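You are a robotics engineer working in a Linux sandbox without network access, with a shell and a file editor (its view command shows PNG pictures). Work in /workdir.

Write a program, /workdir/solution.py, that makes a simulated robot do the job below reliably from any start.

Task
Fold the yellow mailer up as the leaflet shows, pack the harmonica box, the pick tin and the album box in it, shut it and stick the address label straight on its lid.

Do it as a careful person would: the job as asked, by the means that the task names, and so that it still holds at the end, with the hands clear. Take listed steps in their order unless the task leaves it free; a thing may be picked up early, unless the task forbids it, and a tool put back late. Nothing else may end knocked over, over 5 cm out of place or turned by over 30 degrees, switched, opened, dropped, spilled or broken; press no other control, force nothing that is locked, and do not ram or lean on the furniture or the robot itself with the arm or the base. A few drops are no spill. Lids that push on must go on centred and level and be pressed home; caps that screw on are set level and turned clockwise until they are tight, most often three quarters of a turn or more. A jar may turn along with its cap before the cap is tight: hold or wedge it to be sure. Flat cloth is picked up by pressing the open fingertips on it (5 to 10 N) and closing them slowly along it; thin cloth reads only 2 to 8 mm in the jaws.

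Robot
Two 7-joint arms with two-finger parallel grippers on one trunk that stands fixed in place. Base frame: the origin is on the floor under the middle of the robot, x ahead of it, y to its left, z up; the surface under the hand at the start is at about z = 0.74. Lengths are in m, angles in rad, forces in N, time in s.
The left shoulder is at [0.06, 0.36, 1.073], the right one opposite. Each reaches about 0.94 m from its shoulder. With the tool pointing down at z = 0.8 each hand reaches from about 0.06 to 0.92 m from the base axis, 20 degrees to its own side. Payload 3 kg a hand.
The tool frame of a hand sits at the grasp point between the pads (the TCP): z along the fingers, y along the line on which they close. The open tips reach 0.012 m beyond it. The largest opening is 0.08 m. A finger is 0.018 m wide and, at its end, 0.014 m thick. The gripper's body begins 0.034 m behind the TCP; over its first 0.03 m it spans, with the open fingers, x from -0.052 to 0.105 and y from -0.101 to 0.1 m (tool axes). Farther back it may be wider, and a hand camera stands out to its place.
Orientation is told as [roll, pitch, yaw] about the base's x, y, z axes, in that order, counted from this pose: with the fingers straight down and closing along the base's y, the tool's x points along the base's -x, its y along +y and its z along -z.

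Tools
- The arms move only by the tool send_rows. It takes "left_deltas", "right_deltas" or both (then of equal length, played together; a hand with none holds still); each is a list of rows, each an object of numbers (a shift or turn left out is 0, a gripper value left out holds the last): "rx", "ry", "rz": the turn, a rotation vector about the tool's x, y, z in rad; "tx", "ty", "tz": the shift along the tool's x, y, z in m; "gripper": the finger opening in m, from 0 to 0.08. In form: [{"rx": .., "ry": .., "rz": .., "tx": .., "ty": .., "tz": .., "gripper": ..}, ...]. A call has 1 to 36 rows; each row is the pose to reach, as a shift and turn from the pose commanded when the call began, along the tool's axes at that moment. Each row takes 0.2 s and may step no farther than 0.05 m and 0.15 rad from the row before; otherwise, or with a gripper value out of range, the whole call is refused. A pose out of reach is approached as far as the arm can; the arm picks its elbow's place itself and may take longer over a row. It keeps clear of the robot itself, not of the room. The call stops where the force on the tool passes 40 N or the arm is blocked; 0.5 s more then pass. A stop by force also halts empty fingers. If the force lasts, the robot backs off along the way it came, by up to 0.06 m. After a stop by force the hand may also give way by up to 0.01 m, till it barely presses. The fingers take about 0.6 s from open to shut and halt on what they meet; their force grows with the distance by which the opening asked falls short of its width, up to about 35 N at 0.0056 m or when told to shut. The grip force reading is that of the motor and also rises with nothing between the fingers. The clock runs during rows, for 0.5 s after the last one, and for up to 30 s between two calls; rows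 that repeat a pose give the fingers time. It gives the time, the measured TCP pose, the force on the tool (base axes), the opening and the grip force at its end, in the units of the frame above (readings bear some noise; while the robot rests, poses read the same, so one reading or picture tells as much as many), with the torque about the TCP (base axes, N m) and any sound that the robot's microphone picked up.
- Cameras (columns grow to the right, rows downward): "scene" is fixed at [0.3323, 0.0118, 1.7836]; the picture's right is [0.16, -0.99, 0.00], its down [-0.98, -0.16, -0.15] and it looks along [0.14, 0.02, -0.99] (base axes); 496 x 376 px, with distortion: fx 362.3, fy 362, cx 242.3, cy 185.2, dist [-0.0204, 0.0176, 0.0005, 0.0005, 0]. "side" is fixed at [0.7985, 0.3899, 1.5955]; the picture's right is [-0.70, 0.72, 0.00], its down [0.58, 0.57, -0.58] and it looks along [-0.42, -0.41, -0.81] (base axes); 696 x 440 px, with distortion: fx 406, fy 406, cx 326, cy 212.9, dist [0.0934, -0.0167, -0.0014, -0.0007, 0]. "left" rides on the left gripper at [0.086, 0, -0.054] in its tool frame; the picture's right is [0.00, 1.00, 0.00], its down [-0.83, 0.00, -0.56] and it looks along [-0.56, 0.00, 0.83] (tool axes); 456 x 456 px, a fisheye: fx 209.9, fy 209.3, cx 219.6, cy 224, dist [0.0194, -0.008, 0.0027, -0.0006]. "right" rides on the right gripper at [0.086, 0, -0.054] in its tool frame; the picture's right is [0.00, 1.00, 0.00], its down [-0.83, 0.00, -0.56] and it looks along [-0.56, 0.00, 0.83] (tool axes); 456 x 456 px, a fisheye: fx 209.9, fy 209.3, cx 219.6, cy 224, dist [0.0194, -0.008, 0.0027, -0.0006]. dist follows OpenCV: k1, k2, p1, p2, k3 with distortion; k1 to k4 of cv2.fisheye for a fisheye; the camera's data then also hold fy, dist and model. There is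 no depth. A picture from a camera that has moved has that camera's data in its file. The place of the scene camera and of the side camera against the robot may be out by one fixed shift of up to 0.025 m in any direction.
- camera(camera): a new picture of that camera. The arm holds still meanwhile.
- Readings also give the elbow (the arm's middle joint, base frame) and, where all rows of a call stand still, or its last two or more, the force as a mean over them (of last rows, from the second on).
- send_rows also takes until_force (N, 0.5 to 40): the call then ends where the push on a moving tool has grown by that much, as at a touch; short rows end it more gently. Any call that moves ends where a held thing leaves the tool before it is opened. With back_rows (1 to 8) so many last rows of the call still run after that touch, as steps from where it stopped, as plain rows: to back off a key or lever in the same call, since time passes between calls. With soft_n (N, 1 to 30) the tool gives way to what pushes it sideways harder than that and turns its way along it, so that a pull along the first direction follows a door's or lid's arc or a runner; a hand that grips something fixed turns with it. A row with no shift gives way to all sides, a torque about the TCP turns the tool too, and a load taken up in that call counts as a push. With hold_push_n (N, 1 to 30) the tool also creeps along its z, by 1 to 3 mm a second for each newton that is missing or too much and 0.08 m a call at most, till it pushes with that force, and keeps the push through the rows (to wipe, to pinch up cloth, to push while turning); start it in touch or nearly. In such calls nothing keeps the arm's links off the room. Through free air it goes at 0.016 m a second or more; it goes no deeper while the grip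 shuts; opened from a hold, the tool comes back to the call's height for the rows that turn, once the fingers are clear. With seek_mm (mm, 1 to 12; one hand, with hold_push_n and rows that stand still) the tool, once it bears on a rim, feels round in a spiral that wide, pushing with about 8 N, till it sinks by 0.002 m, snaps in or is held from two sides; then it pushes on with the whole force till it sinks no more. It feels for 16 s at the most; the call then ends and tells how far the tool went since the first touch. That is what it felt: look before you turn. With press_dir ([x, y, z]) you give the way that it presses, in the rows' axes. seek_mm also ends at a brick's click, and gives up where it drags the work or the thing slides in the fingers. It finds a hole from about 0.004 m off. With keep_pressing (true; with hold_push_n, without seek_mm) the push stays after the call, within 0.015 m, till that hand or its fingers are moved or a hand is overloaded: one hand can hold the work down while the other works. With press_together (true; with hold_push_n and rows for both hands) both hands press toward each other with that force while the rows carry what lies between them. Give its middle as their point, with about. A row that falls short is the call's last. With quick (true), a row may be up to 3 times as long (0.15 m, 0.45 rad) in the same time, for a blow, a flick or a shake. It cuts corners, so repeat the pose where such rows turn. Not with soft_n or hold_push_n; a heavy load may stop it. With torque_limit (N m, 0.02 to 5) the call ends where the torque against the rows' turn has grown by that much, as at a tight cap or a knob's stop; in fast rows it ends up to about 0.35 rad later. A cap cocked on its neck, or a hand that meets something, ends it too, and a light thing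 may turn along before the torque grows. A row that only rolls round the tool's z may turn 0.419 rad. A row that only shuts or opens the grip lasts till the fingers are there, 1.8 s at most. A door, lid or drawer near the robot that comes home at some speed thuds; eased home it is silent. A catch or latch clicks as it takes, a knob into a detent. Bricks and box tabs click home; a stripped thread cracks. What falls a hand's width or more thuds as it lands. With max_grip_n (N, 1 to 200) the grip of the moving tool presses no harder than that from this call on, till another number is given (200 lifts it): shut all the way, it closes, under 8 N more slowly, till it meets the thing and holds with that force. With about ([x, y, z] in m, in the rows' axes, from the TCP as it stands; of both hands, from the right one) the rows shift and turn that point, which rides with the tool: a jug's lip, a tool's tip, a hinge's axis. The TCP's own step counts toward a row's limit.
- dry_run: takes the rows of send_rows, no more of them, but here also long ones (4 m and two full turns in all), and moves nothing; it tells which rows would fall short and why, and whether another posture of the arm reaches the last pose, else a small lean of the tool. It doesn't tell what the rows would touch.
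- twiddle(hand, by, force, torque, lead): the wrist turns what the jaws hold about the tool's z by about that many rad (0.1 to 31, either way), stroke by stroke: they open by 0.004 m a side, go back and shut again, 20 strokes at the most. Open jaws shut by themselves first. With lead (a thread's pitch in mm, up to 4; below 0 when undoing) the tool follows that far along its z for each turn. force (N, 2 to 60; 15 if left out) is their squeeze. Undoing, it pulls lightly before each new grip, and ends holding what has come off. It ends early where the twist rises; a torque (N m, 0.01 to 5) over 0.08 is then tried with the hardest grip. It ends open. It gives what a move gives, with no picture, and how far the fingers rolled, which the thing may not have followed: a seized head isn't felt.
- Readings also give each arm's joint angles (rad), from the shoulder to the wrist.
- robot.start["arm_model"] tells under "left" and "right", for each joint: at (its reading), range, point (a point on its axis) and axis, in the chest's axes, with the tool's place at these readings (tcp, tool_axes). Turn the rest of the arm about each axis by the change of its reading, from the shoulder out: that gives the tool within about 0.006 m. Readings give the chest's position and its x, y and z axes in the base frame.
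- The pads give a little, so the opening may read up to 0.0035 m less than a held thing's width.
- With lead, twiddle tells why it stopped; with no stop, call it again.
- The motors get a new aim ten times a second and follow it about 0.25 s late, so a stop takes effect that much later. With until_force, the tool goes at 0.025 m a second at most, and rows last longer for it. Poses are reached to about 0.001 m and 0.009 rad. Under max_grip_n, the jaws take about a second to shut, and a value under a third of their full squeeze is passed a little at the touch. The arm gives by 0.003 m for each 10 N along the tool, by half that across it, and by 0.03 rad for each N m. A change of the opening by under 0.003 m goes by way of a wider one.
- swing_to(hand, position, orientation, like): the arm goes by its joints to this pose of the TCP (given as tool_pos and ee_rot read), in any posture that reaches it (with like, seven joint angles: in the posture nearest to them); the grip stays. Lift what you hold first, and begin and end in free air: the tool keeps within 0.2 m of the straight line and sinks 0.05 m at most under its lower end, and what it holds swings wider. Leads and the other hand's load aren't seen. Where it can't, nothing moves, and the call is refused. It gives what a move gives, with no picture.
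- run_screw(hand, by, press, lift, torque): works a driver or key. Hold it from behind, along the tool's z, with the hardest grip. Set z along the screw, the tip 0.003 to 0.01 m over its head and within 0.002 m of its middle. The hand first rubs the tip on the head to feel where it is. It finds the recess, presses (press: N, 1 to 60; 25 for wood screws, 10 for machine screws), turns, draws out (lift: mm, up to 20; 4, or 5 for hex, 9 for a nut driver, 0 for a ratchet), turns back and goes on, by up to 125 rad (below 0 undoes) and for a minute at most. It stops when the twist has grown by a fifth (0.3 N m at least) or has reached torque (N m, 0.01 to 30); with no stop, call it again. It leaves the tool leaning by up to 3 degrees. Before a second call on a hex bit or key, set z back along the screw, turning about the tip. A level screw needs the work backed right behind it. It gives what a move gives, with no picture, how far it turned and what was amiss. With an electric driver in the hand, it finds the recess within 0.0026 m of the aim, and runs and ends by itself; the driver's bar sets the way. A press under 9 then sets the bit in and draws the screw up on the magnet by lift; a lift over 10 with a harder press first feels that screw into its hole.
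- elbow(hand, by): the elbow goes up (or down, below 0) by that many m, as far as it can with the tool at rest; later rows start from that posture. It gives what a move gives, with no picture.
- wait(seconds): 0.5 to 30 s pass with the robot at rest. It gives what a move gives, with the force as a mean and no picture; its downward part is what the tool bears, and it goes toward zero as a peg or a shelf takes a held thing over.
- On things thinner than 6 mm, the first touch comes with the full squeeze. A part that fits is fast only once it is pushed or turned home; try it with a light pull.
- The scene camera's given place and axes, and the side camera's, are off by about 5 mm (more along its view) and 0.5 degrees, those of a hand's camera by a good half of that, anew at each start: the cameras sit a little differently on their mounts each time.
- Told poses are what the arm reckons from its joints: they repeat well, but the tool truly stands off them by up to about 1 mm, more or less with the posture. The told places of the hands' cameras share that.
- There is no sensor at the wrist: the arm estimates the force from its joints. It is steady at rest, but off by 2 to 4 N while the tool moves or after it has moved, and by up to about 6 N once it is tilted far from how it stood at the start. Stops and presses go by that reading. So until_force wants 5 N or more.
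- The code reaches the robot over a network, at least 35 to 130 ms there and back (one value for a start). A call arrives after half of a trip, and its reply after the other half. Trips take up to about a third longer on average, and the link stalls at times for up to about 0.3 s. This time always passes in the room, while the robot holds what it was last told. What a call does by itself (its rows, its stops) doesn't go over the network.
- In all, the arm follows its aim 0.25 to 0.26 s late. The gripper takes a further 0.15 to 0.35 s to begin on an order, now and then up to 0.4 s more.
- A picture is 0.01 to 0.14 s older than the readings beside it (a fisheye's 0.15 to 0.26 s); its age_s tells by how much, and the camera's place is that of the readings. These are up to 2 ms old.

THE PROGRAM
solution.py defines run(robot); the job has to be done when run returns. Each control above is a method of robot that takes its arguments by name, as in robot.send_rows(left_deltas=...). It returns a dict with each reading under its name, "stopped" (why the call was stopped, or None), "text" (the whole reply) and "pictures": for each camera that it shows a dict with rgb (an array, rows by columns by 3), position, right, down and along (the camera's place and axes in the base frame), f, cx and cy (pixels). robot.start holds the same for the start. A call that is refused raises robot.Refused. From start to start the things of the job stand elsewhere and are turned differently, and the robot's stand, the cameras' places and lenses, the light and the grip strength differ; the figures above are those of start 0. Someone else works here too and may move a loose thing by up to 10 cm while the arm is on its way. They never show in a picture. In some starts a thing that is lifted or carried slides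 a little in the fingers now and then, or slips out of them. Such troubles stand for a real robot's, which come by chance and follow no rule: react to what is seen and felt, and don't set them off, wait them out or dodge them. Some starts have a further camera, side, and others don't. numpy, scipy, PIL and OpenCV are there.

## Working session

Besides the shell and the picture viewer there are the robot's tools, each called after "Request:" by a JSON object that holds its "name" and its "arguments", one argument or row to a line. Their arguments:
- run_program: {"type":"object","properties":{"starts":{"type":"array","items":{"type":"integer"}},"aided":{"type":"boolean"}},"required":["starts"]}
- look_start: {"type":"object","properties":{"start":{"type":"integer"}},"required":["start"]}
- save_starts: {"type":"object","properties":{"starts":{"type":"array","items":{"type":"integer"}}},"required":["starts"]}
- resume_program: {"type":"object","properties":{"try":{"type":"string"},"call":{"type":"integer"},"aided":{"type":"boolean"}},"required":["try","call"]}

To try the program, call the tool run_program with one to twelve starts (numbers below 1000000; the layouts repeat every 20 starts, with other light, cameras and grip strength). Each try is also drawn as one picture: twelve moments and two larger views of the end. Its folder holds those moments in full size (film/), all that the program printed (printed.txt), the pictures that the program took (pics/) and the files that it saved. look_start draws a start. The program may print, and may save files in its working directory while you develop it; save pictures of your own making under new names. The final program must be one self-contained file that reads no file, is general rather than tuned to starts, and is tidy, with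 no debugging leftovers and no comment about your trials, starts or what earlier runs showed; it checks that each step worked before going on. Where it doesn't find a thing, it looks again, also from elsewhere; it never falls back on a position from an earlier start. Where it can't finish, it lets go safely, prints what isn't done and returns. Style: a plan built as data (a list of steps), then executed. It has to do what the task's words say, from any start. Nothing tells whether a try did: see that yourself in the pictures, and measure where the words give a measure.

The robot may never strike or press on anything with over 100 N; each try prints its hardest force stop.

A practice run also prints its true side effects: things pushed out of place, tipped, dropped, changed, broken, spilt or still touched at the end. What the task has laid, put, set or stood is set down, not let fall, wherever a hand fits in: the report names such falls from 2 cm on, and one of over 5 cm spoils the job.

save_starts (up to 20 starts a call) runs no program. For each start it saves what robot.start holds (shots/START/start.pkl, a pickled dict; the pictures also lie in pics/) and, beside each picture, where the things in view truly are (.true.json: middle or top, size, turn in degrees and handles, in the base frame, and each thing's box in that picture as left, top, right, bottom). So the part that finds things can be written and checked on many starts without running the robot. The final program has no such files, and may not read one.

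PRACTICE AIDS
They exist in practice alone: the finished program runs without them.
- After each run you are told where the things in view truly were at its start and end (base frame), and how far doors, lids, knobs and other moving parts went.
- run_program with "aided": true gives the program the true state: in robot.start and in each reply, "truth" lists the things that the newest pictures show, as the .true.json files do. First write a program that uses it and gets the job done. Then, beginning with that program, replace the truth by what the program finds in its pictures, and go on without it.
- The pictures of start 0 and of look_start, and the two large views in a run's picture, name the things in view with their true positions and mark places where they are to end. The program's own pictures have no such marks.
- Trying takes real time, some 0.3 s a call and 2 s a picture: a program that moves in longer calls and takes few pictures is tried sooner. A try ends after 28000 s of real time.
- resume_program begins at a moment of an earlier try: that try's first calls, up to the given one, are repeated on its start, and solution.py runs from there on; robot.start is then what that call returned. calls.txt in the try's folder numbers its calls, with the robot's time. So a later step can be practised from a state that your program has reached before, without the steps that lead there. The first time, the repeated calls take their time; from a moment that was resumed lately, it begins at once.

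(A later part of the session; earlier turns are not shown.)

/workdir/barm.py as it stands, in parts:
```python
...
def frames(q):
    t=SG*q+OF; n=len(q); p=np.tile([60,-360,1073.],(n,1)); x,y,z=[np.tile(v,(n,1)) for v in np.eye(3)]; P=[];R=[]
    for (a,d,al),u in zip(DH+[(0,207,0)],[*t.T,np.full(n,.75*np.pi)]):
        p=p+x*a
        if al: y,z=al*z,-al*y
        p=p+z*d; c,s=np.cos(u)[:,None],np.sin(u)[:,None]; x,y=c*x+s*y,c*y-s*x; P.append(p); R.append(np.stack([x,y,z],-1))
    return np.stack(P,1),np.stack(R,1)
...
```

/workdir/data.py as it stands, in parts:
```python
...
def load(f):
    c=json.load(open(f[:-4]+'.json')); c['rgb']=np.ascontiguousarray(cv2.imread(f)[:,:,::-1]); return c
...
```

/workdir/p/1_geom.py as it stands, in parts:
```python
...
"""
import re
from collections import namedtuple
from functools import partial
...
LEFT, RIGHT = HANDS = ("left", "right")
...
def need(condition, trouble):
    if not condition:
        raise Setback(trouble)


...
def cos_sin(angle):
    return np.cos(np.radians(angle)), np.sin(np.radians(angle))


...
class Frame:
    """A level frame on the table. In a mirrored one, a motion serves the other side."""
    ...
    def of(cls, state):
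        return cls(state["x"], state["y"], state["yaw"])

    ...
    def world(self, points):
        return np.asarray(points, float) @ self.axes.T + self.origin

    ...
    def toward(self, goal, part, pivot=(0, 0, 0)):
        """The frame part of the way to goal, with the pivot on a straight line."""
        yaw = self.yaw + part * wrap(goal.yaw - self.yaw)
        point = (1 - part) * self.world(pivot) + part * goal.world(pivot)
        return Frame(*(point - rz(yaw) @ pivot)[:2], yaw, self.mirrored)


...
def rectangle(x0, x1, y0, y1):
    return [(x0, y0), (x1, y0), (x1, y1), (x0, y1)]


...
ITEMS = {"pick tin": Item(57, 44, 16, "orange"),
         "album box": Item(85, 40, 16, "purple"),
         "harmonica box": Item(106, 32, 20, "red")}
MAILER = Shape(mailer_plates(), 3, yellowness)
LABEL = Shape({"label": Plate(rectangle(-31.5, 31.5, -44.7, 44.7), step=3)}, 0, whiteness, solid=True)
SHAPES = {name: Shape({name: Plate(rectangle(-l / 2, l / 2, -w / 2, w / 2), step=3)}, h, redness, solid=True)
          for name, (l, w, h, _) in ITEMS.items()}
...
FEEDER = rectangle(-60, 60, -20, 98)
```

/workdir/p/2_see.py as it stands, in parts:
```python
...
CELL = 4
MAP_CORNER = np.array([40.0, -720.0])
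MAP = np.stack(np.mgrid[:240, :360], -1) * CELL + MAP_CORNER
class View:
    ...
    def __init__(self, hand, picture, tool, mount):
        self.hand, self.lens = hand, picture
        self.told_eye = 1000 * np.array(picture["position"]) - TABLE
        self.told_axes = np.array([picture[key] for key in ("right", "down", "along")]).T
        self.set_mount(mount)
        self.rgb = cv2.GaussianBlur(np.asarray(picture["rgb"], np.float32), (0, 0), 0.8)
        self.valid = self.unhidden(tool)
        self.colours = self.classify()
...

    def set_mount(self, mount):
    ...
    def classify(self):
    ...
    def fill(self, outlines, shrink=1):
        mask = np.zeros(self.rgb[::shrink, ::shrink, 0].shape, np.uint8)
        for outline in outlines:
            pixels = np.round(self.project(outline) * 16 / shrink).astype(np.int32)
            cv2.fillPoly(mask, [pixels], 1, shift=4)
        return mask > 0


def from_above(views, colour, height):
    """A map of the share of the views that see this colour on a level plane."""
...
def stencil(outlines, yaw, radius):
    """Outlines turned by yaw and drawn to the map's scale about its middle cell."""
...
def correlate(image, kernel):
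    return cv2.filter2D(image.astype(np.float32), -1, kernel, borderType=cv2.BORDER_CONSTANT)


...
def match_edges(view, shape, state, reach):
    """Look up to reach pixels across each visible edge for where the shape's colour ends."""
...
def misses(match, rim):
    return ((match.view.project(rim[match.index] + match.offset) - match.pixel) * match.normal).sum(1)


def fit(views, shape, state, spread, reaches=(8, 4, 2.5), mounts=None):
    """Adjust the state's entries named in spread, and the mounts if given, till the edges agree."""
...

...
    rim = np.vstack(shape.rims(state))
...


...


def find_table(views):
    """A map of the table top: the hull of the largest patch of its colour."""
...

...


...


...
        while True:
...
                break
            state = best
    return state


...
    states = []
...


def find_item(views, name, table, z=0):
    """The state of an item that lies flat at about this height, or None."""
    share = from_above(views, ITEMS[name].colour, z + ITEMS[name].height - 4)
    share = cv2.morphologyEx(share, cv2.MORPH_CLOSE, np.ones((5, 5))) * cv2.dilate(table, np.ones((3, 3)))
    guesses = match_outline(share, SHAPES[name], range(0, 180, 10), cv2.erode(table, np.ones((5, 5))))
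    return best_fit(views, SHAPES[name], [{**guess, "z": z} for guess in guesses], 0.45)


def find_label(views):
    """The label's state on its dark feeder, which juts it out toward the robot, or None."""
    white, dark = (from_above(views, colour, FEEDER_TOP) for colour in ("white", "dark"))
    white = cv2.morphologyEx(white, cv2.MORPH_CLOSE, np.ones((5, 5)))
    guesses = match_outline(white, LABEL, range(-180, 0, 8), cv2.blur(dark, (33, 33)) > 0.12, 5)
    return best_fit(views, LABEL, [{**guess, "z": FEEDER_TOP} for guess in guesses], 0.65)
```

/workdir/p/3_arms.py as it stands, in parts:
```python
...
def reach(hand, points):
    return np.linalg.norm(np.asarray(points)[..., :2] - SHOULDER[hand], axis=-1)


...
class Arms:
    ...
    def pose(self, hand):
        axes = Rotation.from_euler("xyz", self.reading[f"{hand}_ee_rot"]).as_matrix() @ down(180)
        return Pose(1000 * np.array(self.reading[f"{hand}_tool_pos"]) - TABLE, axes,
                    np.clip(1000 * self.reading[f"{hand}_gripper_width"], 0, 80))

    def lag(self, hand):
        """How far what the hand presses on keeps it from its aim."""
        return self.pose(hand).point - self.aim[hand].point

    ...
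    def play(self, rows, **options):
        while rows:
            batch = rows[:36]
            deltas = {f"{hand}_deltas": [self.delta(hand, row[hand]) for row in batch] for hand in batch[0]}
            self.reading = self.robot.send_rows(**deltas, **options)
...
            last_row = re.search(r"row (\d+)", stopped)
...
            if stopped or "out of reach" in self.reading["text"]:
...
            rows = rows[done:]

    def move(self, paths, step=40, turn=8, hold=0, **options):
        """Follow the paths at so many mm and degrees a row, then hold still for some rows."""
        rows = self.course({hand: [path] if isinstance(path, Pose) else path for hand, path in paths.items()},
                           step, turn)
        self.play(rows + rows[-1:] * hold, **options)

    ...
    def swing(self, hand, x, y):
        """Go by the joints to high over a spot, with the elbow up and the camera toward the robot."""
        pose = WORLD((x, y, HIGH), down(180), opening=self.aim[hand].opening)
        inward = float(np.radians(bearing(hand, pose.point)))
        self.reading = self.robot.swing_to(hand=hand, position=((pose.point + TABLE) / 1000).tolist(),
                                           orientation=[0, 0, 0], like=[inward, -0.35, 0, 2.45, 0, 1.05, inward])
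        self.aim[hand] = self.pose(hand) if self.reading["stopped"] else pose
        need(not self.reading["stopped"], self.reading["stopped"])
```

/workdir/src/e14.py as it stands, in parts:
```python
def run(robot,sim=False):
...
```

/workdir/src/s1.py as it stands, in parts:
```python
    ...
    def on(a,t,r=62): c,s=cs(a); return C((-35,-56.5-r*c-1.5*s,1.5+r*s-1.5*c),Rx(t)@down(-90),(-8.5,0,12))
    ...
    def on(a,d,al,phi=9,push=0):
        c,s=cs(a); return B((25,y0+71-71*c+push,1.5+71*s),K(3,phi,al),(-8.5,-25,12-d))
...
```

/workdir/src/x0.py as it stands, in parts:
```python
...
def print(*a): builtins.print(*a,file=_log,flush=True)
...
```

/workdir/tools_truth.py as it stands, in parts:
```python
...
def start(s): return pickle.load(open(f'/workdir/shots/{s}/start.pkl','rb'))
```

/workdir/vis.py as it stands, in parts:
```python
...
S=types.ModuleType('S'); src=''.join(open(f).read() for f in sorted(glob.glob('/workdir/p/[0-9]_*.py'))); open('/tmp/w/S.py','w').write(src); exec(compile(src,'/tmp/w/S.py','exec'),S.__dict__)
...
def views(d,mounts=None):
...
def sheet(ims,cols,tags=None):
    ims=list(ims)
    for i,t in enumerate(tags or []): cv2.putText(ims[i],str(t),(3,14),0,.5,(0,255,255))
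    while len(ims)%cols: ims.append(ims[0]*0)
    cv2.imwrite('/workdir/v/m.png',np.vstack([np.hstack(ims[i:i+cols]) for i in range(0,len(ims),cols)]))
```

```bash
cd /workdir && python3 - <<'E'
s=open('p/3_arms.py').read()
a=s.index('            stopped, done = self'); b=s.index('    def move(self')
s=s[:a]+'''            stopped = self.reading["stopped"] or ""
            last_row = re.search(r"row (\\d+)", stopped)
            done = np.clip(int(last_row[1]), 1, len(batch)) if last_row else len(batch)
            self.aim.update(batch[done - 1])
            if stopped or "out of reach" in self.reading["text"]:
                short = max(np.linalg.norm(self.lag(hand)) for hand in batch[0])
                self.aim.update({hand: self.pose(hand)._replace(opening=self.aim[hand].opening) for hand in batch[0]})
                need("left the tool" in stopped or not stopped and short < 5, stopped or "a pose was out of reach")
            rows = rows[done:]

'''+s[b:]
s=s.replace('''f"the arm stopped: {self.reading['stopped']}")''','''self.reading["stopped"])''')
open('p/3_arms.py','w').write(s)
s=open('p/1_geom.py').read()
s=s.replace("from collections import namedtuple","import re\nfrom collections import namedtuple")
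open('p/1_geom.py','w').write(s)
s=open('p/2_see.py').read()
s=s.replace('''        self.colours = self.classify()
''','''        self.colours = self.classify()
        self.card = (1.3 * self.colours["yellow"] - 0.7 * self.colours["table"] - 0.3 * self.valid)[::2, ::2]
''')
s=s.replace('''def support(views, shape, state, plates=None):
    """The share of the visible edges, of all plates or of some, that the pictures bear out."""
    rim = np.vstack(shape.rims(state))
    wanted = np.isin(shape.owner, plates or list(shape.plates))
    found = [(match.strength * (np.abs(misses(match, rim)) < 1.5))[wanted[match.index]]
             for match in (match_edges(view, shape, state, 2.5) for view in views)]
    return np.concatenate(found).sum() / (sum(map(len, found)) + 4)
''','''def borne_out(views, shape, state):
    """For each point of the visible edges, how clearly the pictures show an edge there."""
    rim = np.vstack(shape.rims(state))
    matches = [match_edges(view, shape, state, 2.5) for view in views]
    return np.concatenate([match.strength * (np.abs(misses(match, rim)) < 1.5) for match in matches])


def support(views, shape, state):
    found = borne_out(views, shape, state)
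    return found.sum() / (len(found) + 4)
''')
s=s.replace('''def find_item(''','''def card_covered(views, state):
    rims = MAILER.rims(state)
    return sum(view.card[view.fill(rims, 2)].sum() for view in views)


def agreement(views, state):
    return card_covered(views, state) + 6 * (borne_out(views, MAILER, state) - 0.5).sum()


def shift_onto_card(views, state):
    """Slide and turn the mailer's outline, in ever finer steps, to where it covers the card best."""
    for size in (48, 24, 12, 6, 3):
        while True:
            moves = [{**state, name: state[name] + sign * size * scale}
                     for name, scale in (("x", 1), ("y", 1), ("yaw", 0.4)) for sign in (1, -1)]
            best = max([state] + moves, key=partial(card_covered, views))
            if best is state:
                break
            state = best
    return state


def track_mailer(views, guesses, loose, soft):
    """The mailer's state near one of the guesses, or None. Loose folds may be anywhere, soft ones a little off."""
    spread = {"x": 15, "y": 15, "yaw": 8, **dict.fromkeys(soft, 3), **dict.fromkeys(loose, 8)}
    states = []
    for state in guesses:
        state = shift_onto_card(views, state)
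        for name in loose:
            angles = sorted(range(-72, 145, 4), key=lambda angle: abs(angle - state.get(name, 0)))
            scores = [agreement(views, {**state, name: angle}) - rank for rank, angle in enumerate(angles)]
            state = {**state, name: angles[np.argmax(scores)]}
        states.append(fit(views, MAILER, shift_onto_card(views, state), spread))
        if support(views, MAILER, states[-1]) > 0.8:
            return states[-1]
    best = max(states, key=partial(agreement, views))
    return best if support(views, MAILER, best) > 0.55 else None


def find_item(''')
open('p/2_see.py','w').write(s)
E
sed -i '/self.owner = /d' p/1_geom.py
cat > p/4_room.py <<'E'

# ---------------------------------------------------------------- room to work

BLANK_MIDDLE = (0, 55, 0)
BLANK = [plate.corners for plate in MAILER.plates.values()]

# A station is a place of the mailer: where the arms like it, how far from there they still manage, the yaws
# that do, what must lie on the table, and the room that the mailer and the hands take up near the table.
Station = namedtuple("Station", "best limits yaws footing room")


def circle(x, y, radius):
    return np.transpose(cos_sin(np.arange(0, 360, 15))) * radius + (x, y)


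STATIONS = {
    "walls": Station((460, 0), (430, 540, -150, 90), [180], rectangle(-100, 190, -150, 130),
                     [circle(0, 55, 260), rectangle(-125, 125, -270, 330)]),
    "sides": Station((500, -30), (480, 560, -200, 90), [-90, -80, -100], rectangle(-200, 200, -90, 90),
                     [circle(0, 0, 200), rectangle(-335, 335, -115, 140), rectangle(-40, 40, 0, 270)]),
    "lid": Station((470, -40), (430, 540, -200, 60), [180], rectangle(-110, 110, -90, 110),
                   [rectangle(-150, 150, -260, 270)]),
}


def ground(outlines, frames, margin=0):
    """A map of the ground that outlines cover in any of the frames."""
    bare = np.ones(MAP.shape[:2], np.uint8)
    for frame in frames:
        for outline in outlines:
            cells = (frame.world(np.c_[outline, np.zeros(len(outline))])[:, :2] - MAP_CORNER) / CELL
            cv2.fillPoly(bare, [np.round(cells[:, ::-1]).astype(np.int32)], 0)
    return cv2.distanceTransform(bare, cv2.DIST_L2, 5) * CELL <= margin


def item_ground(items, margin):
    covers = [ground([SHAPES[name].plates[name].corners], [Frame.of(state)], margin) for name, state in items.items()]
    return np.any(covers + [np.zeros(MAP.shape[:2])], 0)


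def frames_between(start, goal, pivot=(0, 0, 0), count=8):
    return [start.toward(goal, part, pivot) for part in np.linspace(0, 1, count + 1)]


def find_obstacles(views, table, mailer, items, label):
    """A map of what stands on the table besides the mailer and the things to pack."""
    free = (from_above(views, "table", 0) > 0.15) | ground(BLANK, [Frame.of(mailer)], 12) | item_ground(items, 20)
    things = cv2.morphologyEx(cv2.erode(table, np.ones((7, 7))) * ~free, cv2.MORPH_OPEN, np.ones((7, 7)))
    return (things > 0) | ground([FEEDER, LABEL.plates["label"].corners], [Frame.of(label)], 5)


def place_station(station, table, obstacles):
    """The frame of a station that keeps clear of the obstacles and is easiest on the arms."""
    x, y = np.moveaxis(MAP, -1, 0)
    x0, x1, y0, y1 = station.limits
    effort = np.where((x >= x0) & (x <= x1) & (y >= y0) & (y <= y1), np.linalg.norm(MAP - station.best, axis=2), np.inf)
    crowding = np.clip(1 - cv2.distanceTransform(np.uint8(~obstacles), cv2.DIST_L2, 5) * CELL / 35, 0, 1) ** 2
    costs = [effort + 3 * abs(yaw - station.yaws[0]) + 10 * correlate(crowding, stencil(station.room, yaw, 400))
             + 5 * correlate(1 - table, stencil([station.footing], yaw, 400)) for yaw in station.yaws]
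    turn, row, column = np.unravel_index(np.argmin(costs), np.shape(costs))
    return Frame(*MAP[row, column], station.yaws[turn])


def blank_route(start, goal):
    """The flat blank first slides to the station, where it has room to turn."""
    middle = goal.world(BLANK_MIDDLE) - start.axes @ BLANK_MIDDLE
    there = Frame(*middle[:2], start.yaw)
    return frames_between(start, there, count=4) + frames_between(there, goal, BLANK_MIDDLE, 24)[1:]


def work_ground(stations):
    """A map of the ground that the things to pack must keep off from the first station on."""
    walls, sides = stations["walls"], stations["sides"]
    return (ground(BLANK + [rectangle(-70, 70, -200, 0)], [walls], 15)
            | ground([rectangle(-238, 238, -58, 58), rectangle(-140, 140, -90, 90)], frames_between(walls, sides), 15)
            | ground([rectangle(-285, 285, -70, 135), rectangle(-195, 195, -150, 240)], [sides]))


def parking_place(name, table, taken, obstacles, others, liked):
    """The frame nearest to a liked spot where the right hand can set an item down and take it up again."""
    length, width = ITEMS[name][:2]
    body = [SHAPES[name].plates[name].corners]
    fingers = [rectangle(-14, 14, -width / 2 - 30, width / 2 + 30)]
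    hand = [rectangle(-35, 35, -112, 112), rectangle(-125, 125, -30, 30)]
    jaws = [rectangle(-14, 14, -52, 52)]
    occupied = item_ground(others, 6)
    barred = (cv2.erode(table, np.ones((7, 7))) == 0) | taken | occupied | ground(jaws, map(Frame.of, others.values()))
    distance = np.where(np.abs(reach(RIGHT, MAP) - 525) < 235, np.linalg.norm(MAP - liked, axis=2), np.inf)
    yaws = range(180, 360, 15)
    costs = [distance + 1e4 * sum(correlate(image, stencil(outlines, yaw, 140)) for image, outlines in
                                  ((barred, body), (occupied, fingers), (obstacles, hand))) for yaw in yaws]
    turn, row, column = np.unravel_index(np.argmin(costs), np.shape(costs))
    need(costs[turn][row, column] < 5e3, f"there is no room to put the {name} aside")
    return Frame(*MAP[row, column], yaws[turn])

E
cat > /tmp/w/v7.py <<'E'
import sys,time,pickle; sys.path.insert(0,'/workdir')
from vis import *
cal=pickle.load(open('/tmp/w/cal.pkl','rb')); ims=[]; out={}
try: seen=pickle.load(open('/tmp/w/seen.pkl','rb'))
except: seen={}
for s in range(20):
    M,st=cal[s]
    if s not in seen:
        V=views(data.run(s),M)[:6]; tb=S.find_table(V); it={n:S.find_item(V,n,tb) for n in S.ITEMS}; lb=S.find_label(V); seen[s]=tb,it,lb,S.find_obstacles(V,tb,st,it,lb)
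    tb,it,lb,ob=seen[s]; it=dict(it); it0=dict(it)
    St={k:S.place_station(v,tb,ob) for k,v in S.STATIONS.items()}
    route=S.ground(S.BLANK,S.blank_route(S.Frame.of(st),St['walls']),15); work=S.work_ground(St); taken=route|work; o=[]
    for n in list(it)[::-1]:
        if (S.item_ground({n:it[n]},0)&taken).any():
            try: f=S.parking_place(n,tb,taken,ob,{k:v for k,v in it.items() if k!=n},St['sides'].world((250,0,0))[:2]); it[n]=dict(x=f.x,y=f.y,yaw=f.yaw)
            except S.Setback as e: o.append(n)
    print(s,[(int(f.x),int(f.y),f.yaw) for f in St.values()],[int((S.ground(S.STATIONS[k].room,[f])&ob).sum()) for k,f in St.items()],(route&ob).sum(),o); out[s]=(st,{k:(f.x,f.y,f.yaw) for k,f in St.items()},it0,it,lb)
    im=np.zeros((*tb.shape,3),np.uint8); im[tb>0]=70,90,70; im[route]+=np.uint8((0,30,50)); im[work]+=np.uint8((70,20,0)); im[S.ground(S.BLANK,[S.Frame.of(st)])]+=np.uint8((0,60,70)); im[ob]=255; im[S.item_ground(it0,0)]=0,0,130;im[S.item_ground(it,0)]=60,60,255
    ims.append(im[::-1,::-1][20:220,40:330].copy())
pickle.dump(seen,open('/tmp/w/seen.pkl','wb')); pickle.dump(out,open('/tmp/w/plans.pkl','wb')); sheet(ims,5,range(20))
E
python3 /tmp/w/v7.py
```

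```text
0 [(460, -24, 180), (488, -88, -90), (468, -40, 180)] [0, 0, 0] 0 []
1 [(476, -4, 180), (484, -40, -80), (472, -40, 180)] [0, 0, 0] 0 []
2 [(460, -148, 180), (480, -200, -100), (472, -136, 180)] [0, 0, 0] 68 []
3 [(476, 0, 180), (500, -32, -80), (468, -40, 180)] [0, 0, 0] 0 []
4 [(432, -80, 180), (480, -164, -90), (460, -84, 180)] [0, 0, 0] 0 []
5 [(476, 0, 180), (480, -44, -90), (468, -40, 180)] [0, 0, 0] 0 []
6 [(432, -40, 180), (488, -132, -90), (468, -56, 180)] [0, 0, 0] 0 []
7 [(476, -84, 180), (480, -156, -90), (460, -76, 180)] [0, 0, 0] 0 []
8 [(476, 0, 180), (496, -40, -90), (468, -40, 180)] [0, 0, 0] 0 []
9 [(452, -4, 180), (480, -48, -80), (468, -40, 180)] [0, 0, 0] 0 []
10 [(524, -148, 180), (492, -152, -80), (444, -60, 180)] [55, 0, 0] 0 []
11 [(480, -16, 180), (496, -32, -80), (468, -40, 180)] [0, 0, 0] 0 []
12 [(456, -8, 180), (480, -84, -90), (472, -40, 180)] [0, 0, 0] 0 []
13 [(476, -44, 180), (488, -32, -80), (460, -44, 180)] [0, 0, 0] 0 []
14 [(476, 0, 180), (480, -32, -90), (472, -40, 180)] [0, 0, 0] 0 []
15 [(480, 0, 180), (500, -28, -80), (472, -40, 180)] [0, 0, 0] 0 []
16 [(480, 0, 180), (480, -48, -90), (472, -40, 180)] [0, 0, 0] 0 []
17 [(432, -68, 180), (480, -144, -100), (448, -80, 180)] [0, 0, 0] 154 []
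18 [(480, 0, 180), (500, -36, -90), (468, -40, 180)] [0, 0, 0] 3 []
19 [(444, -36, 180), (480, -112, -90), (472, -40, 180)] [0, 0, 0] 0 []
```

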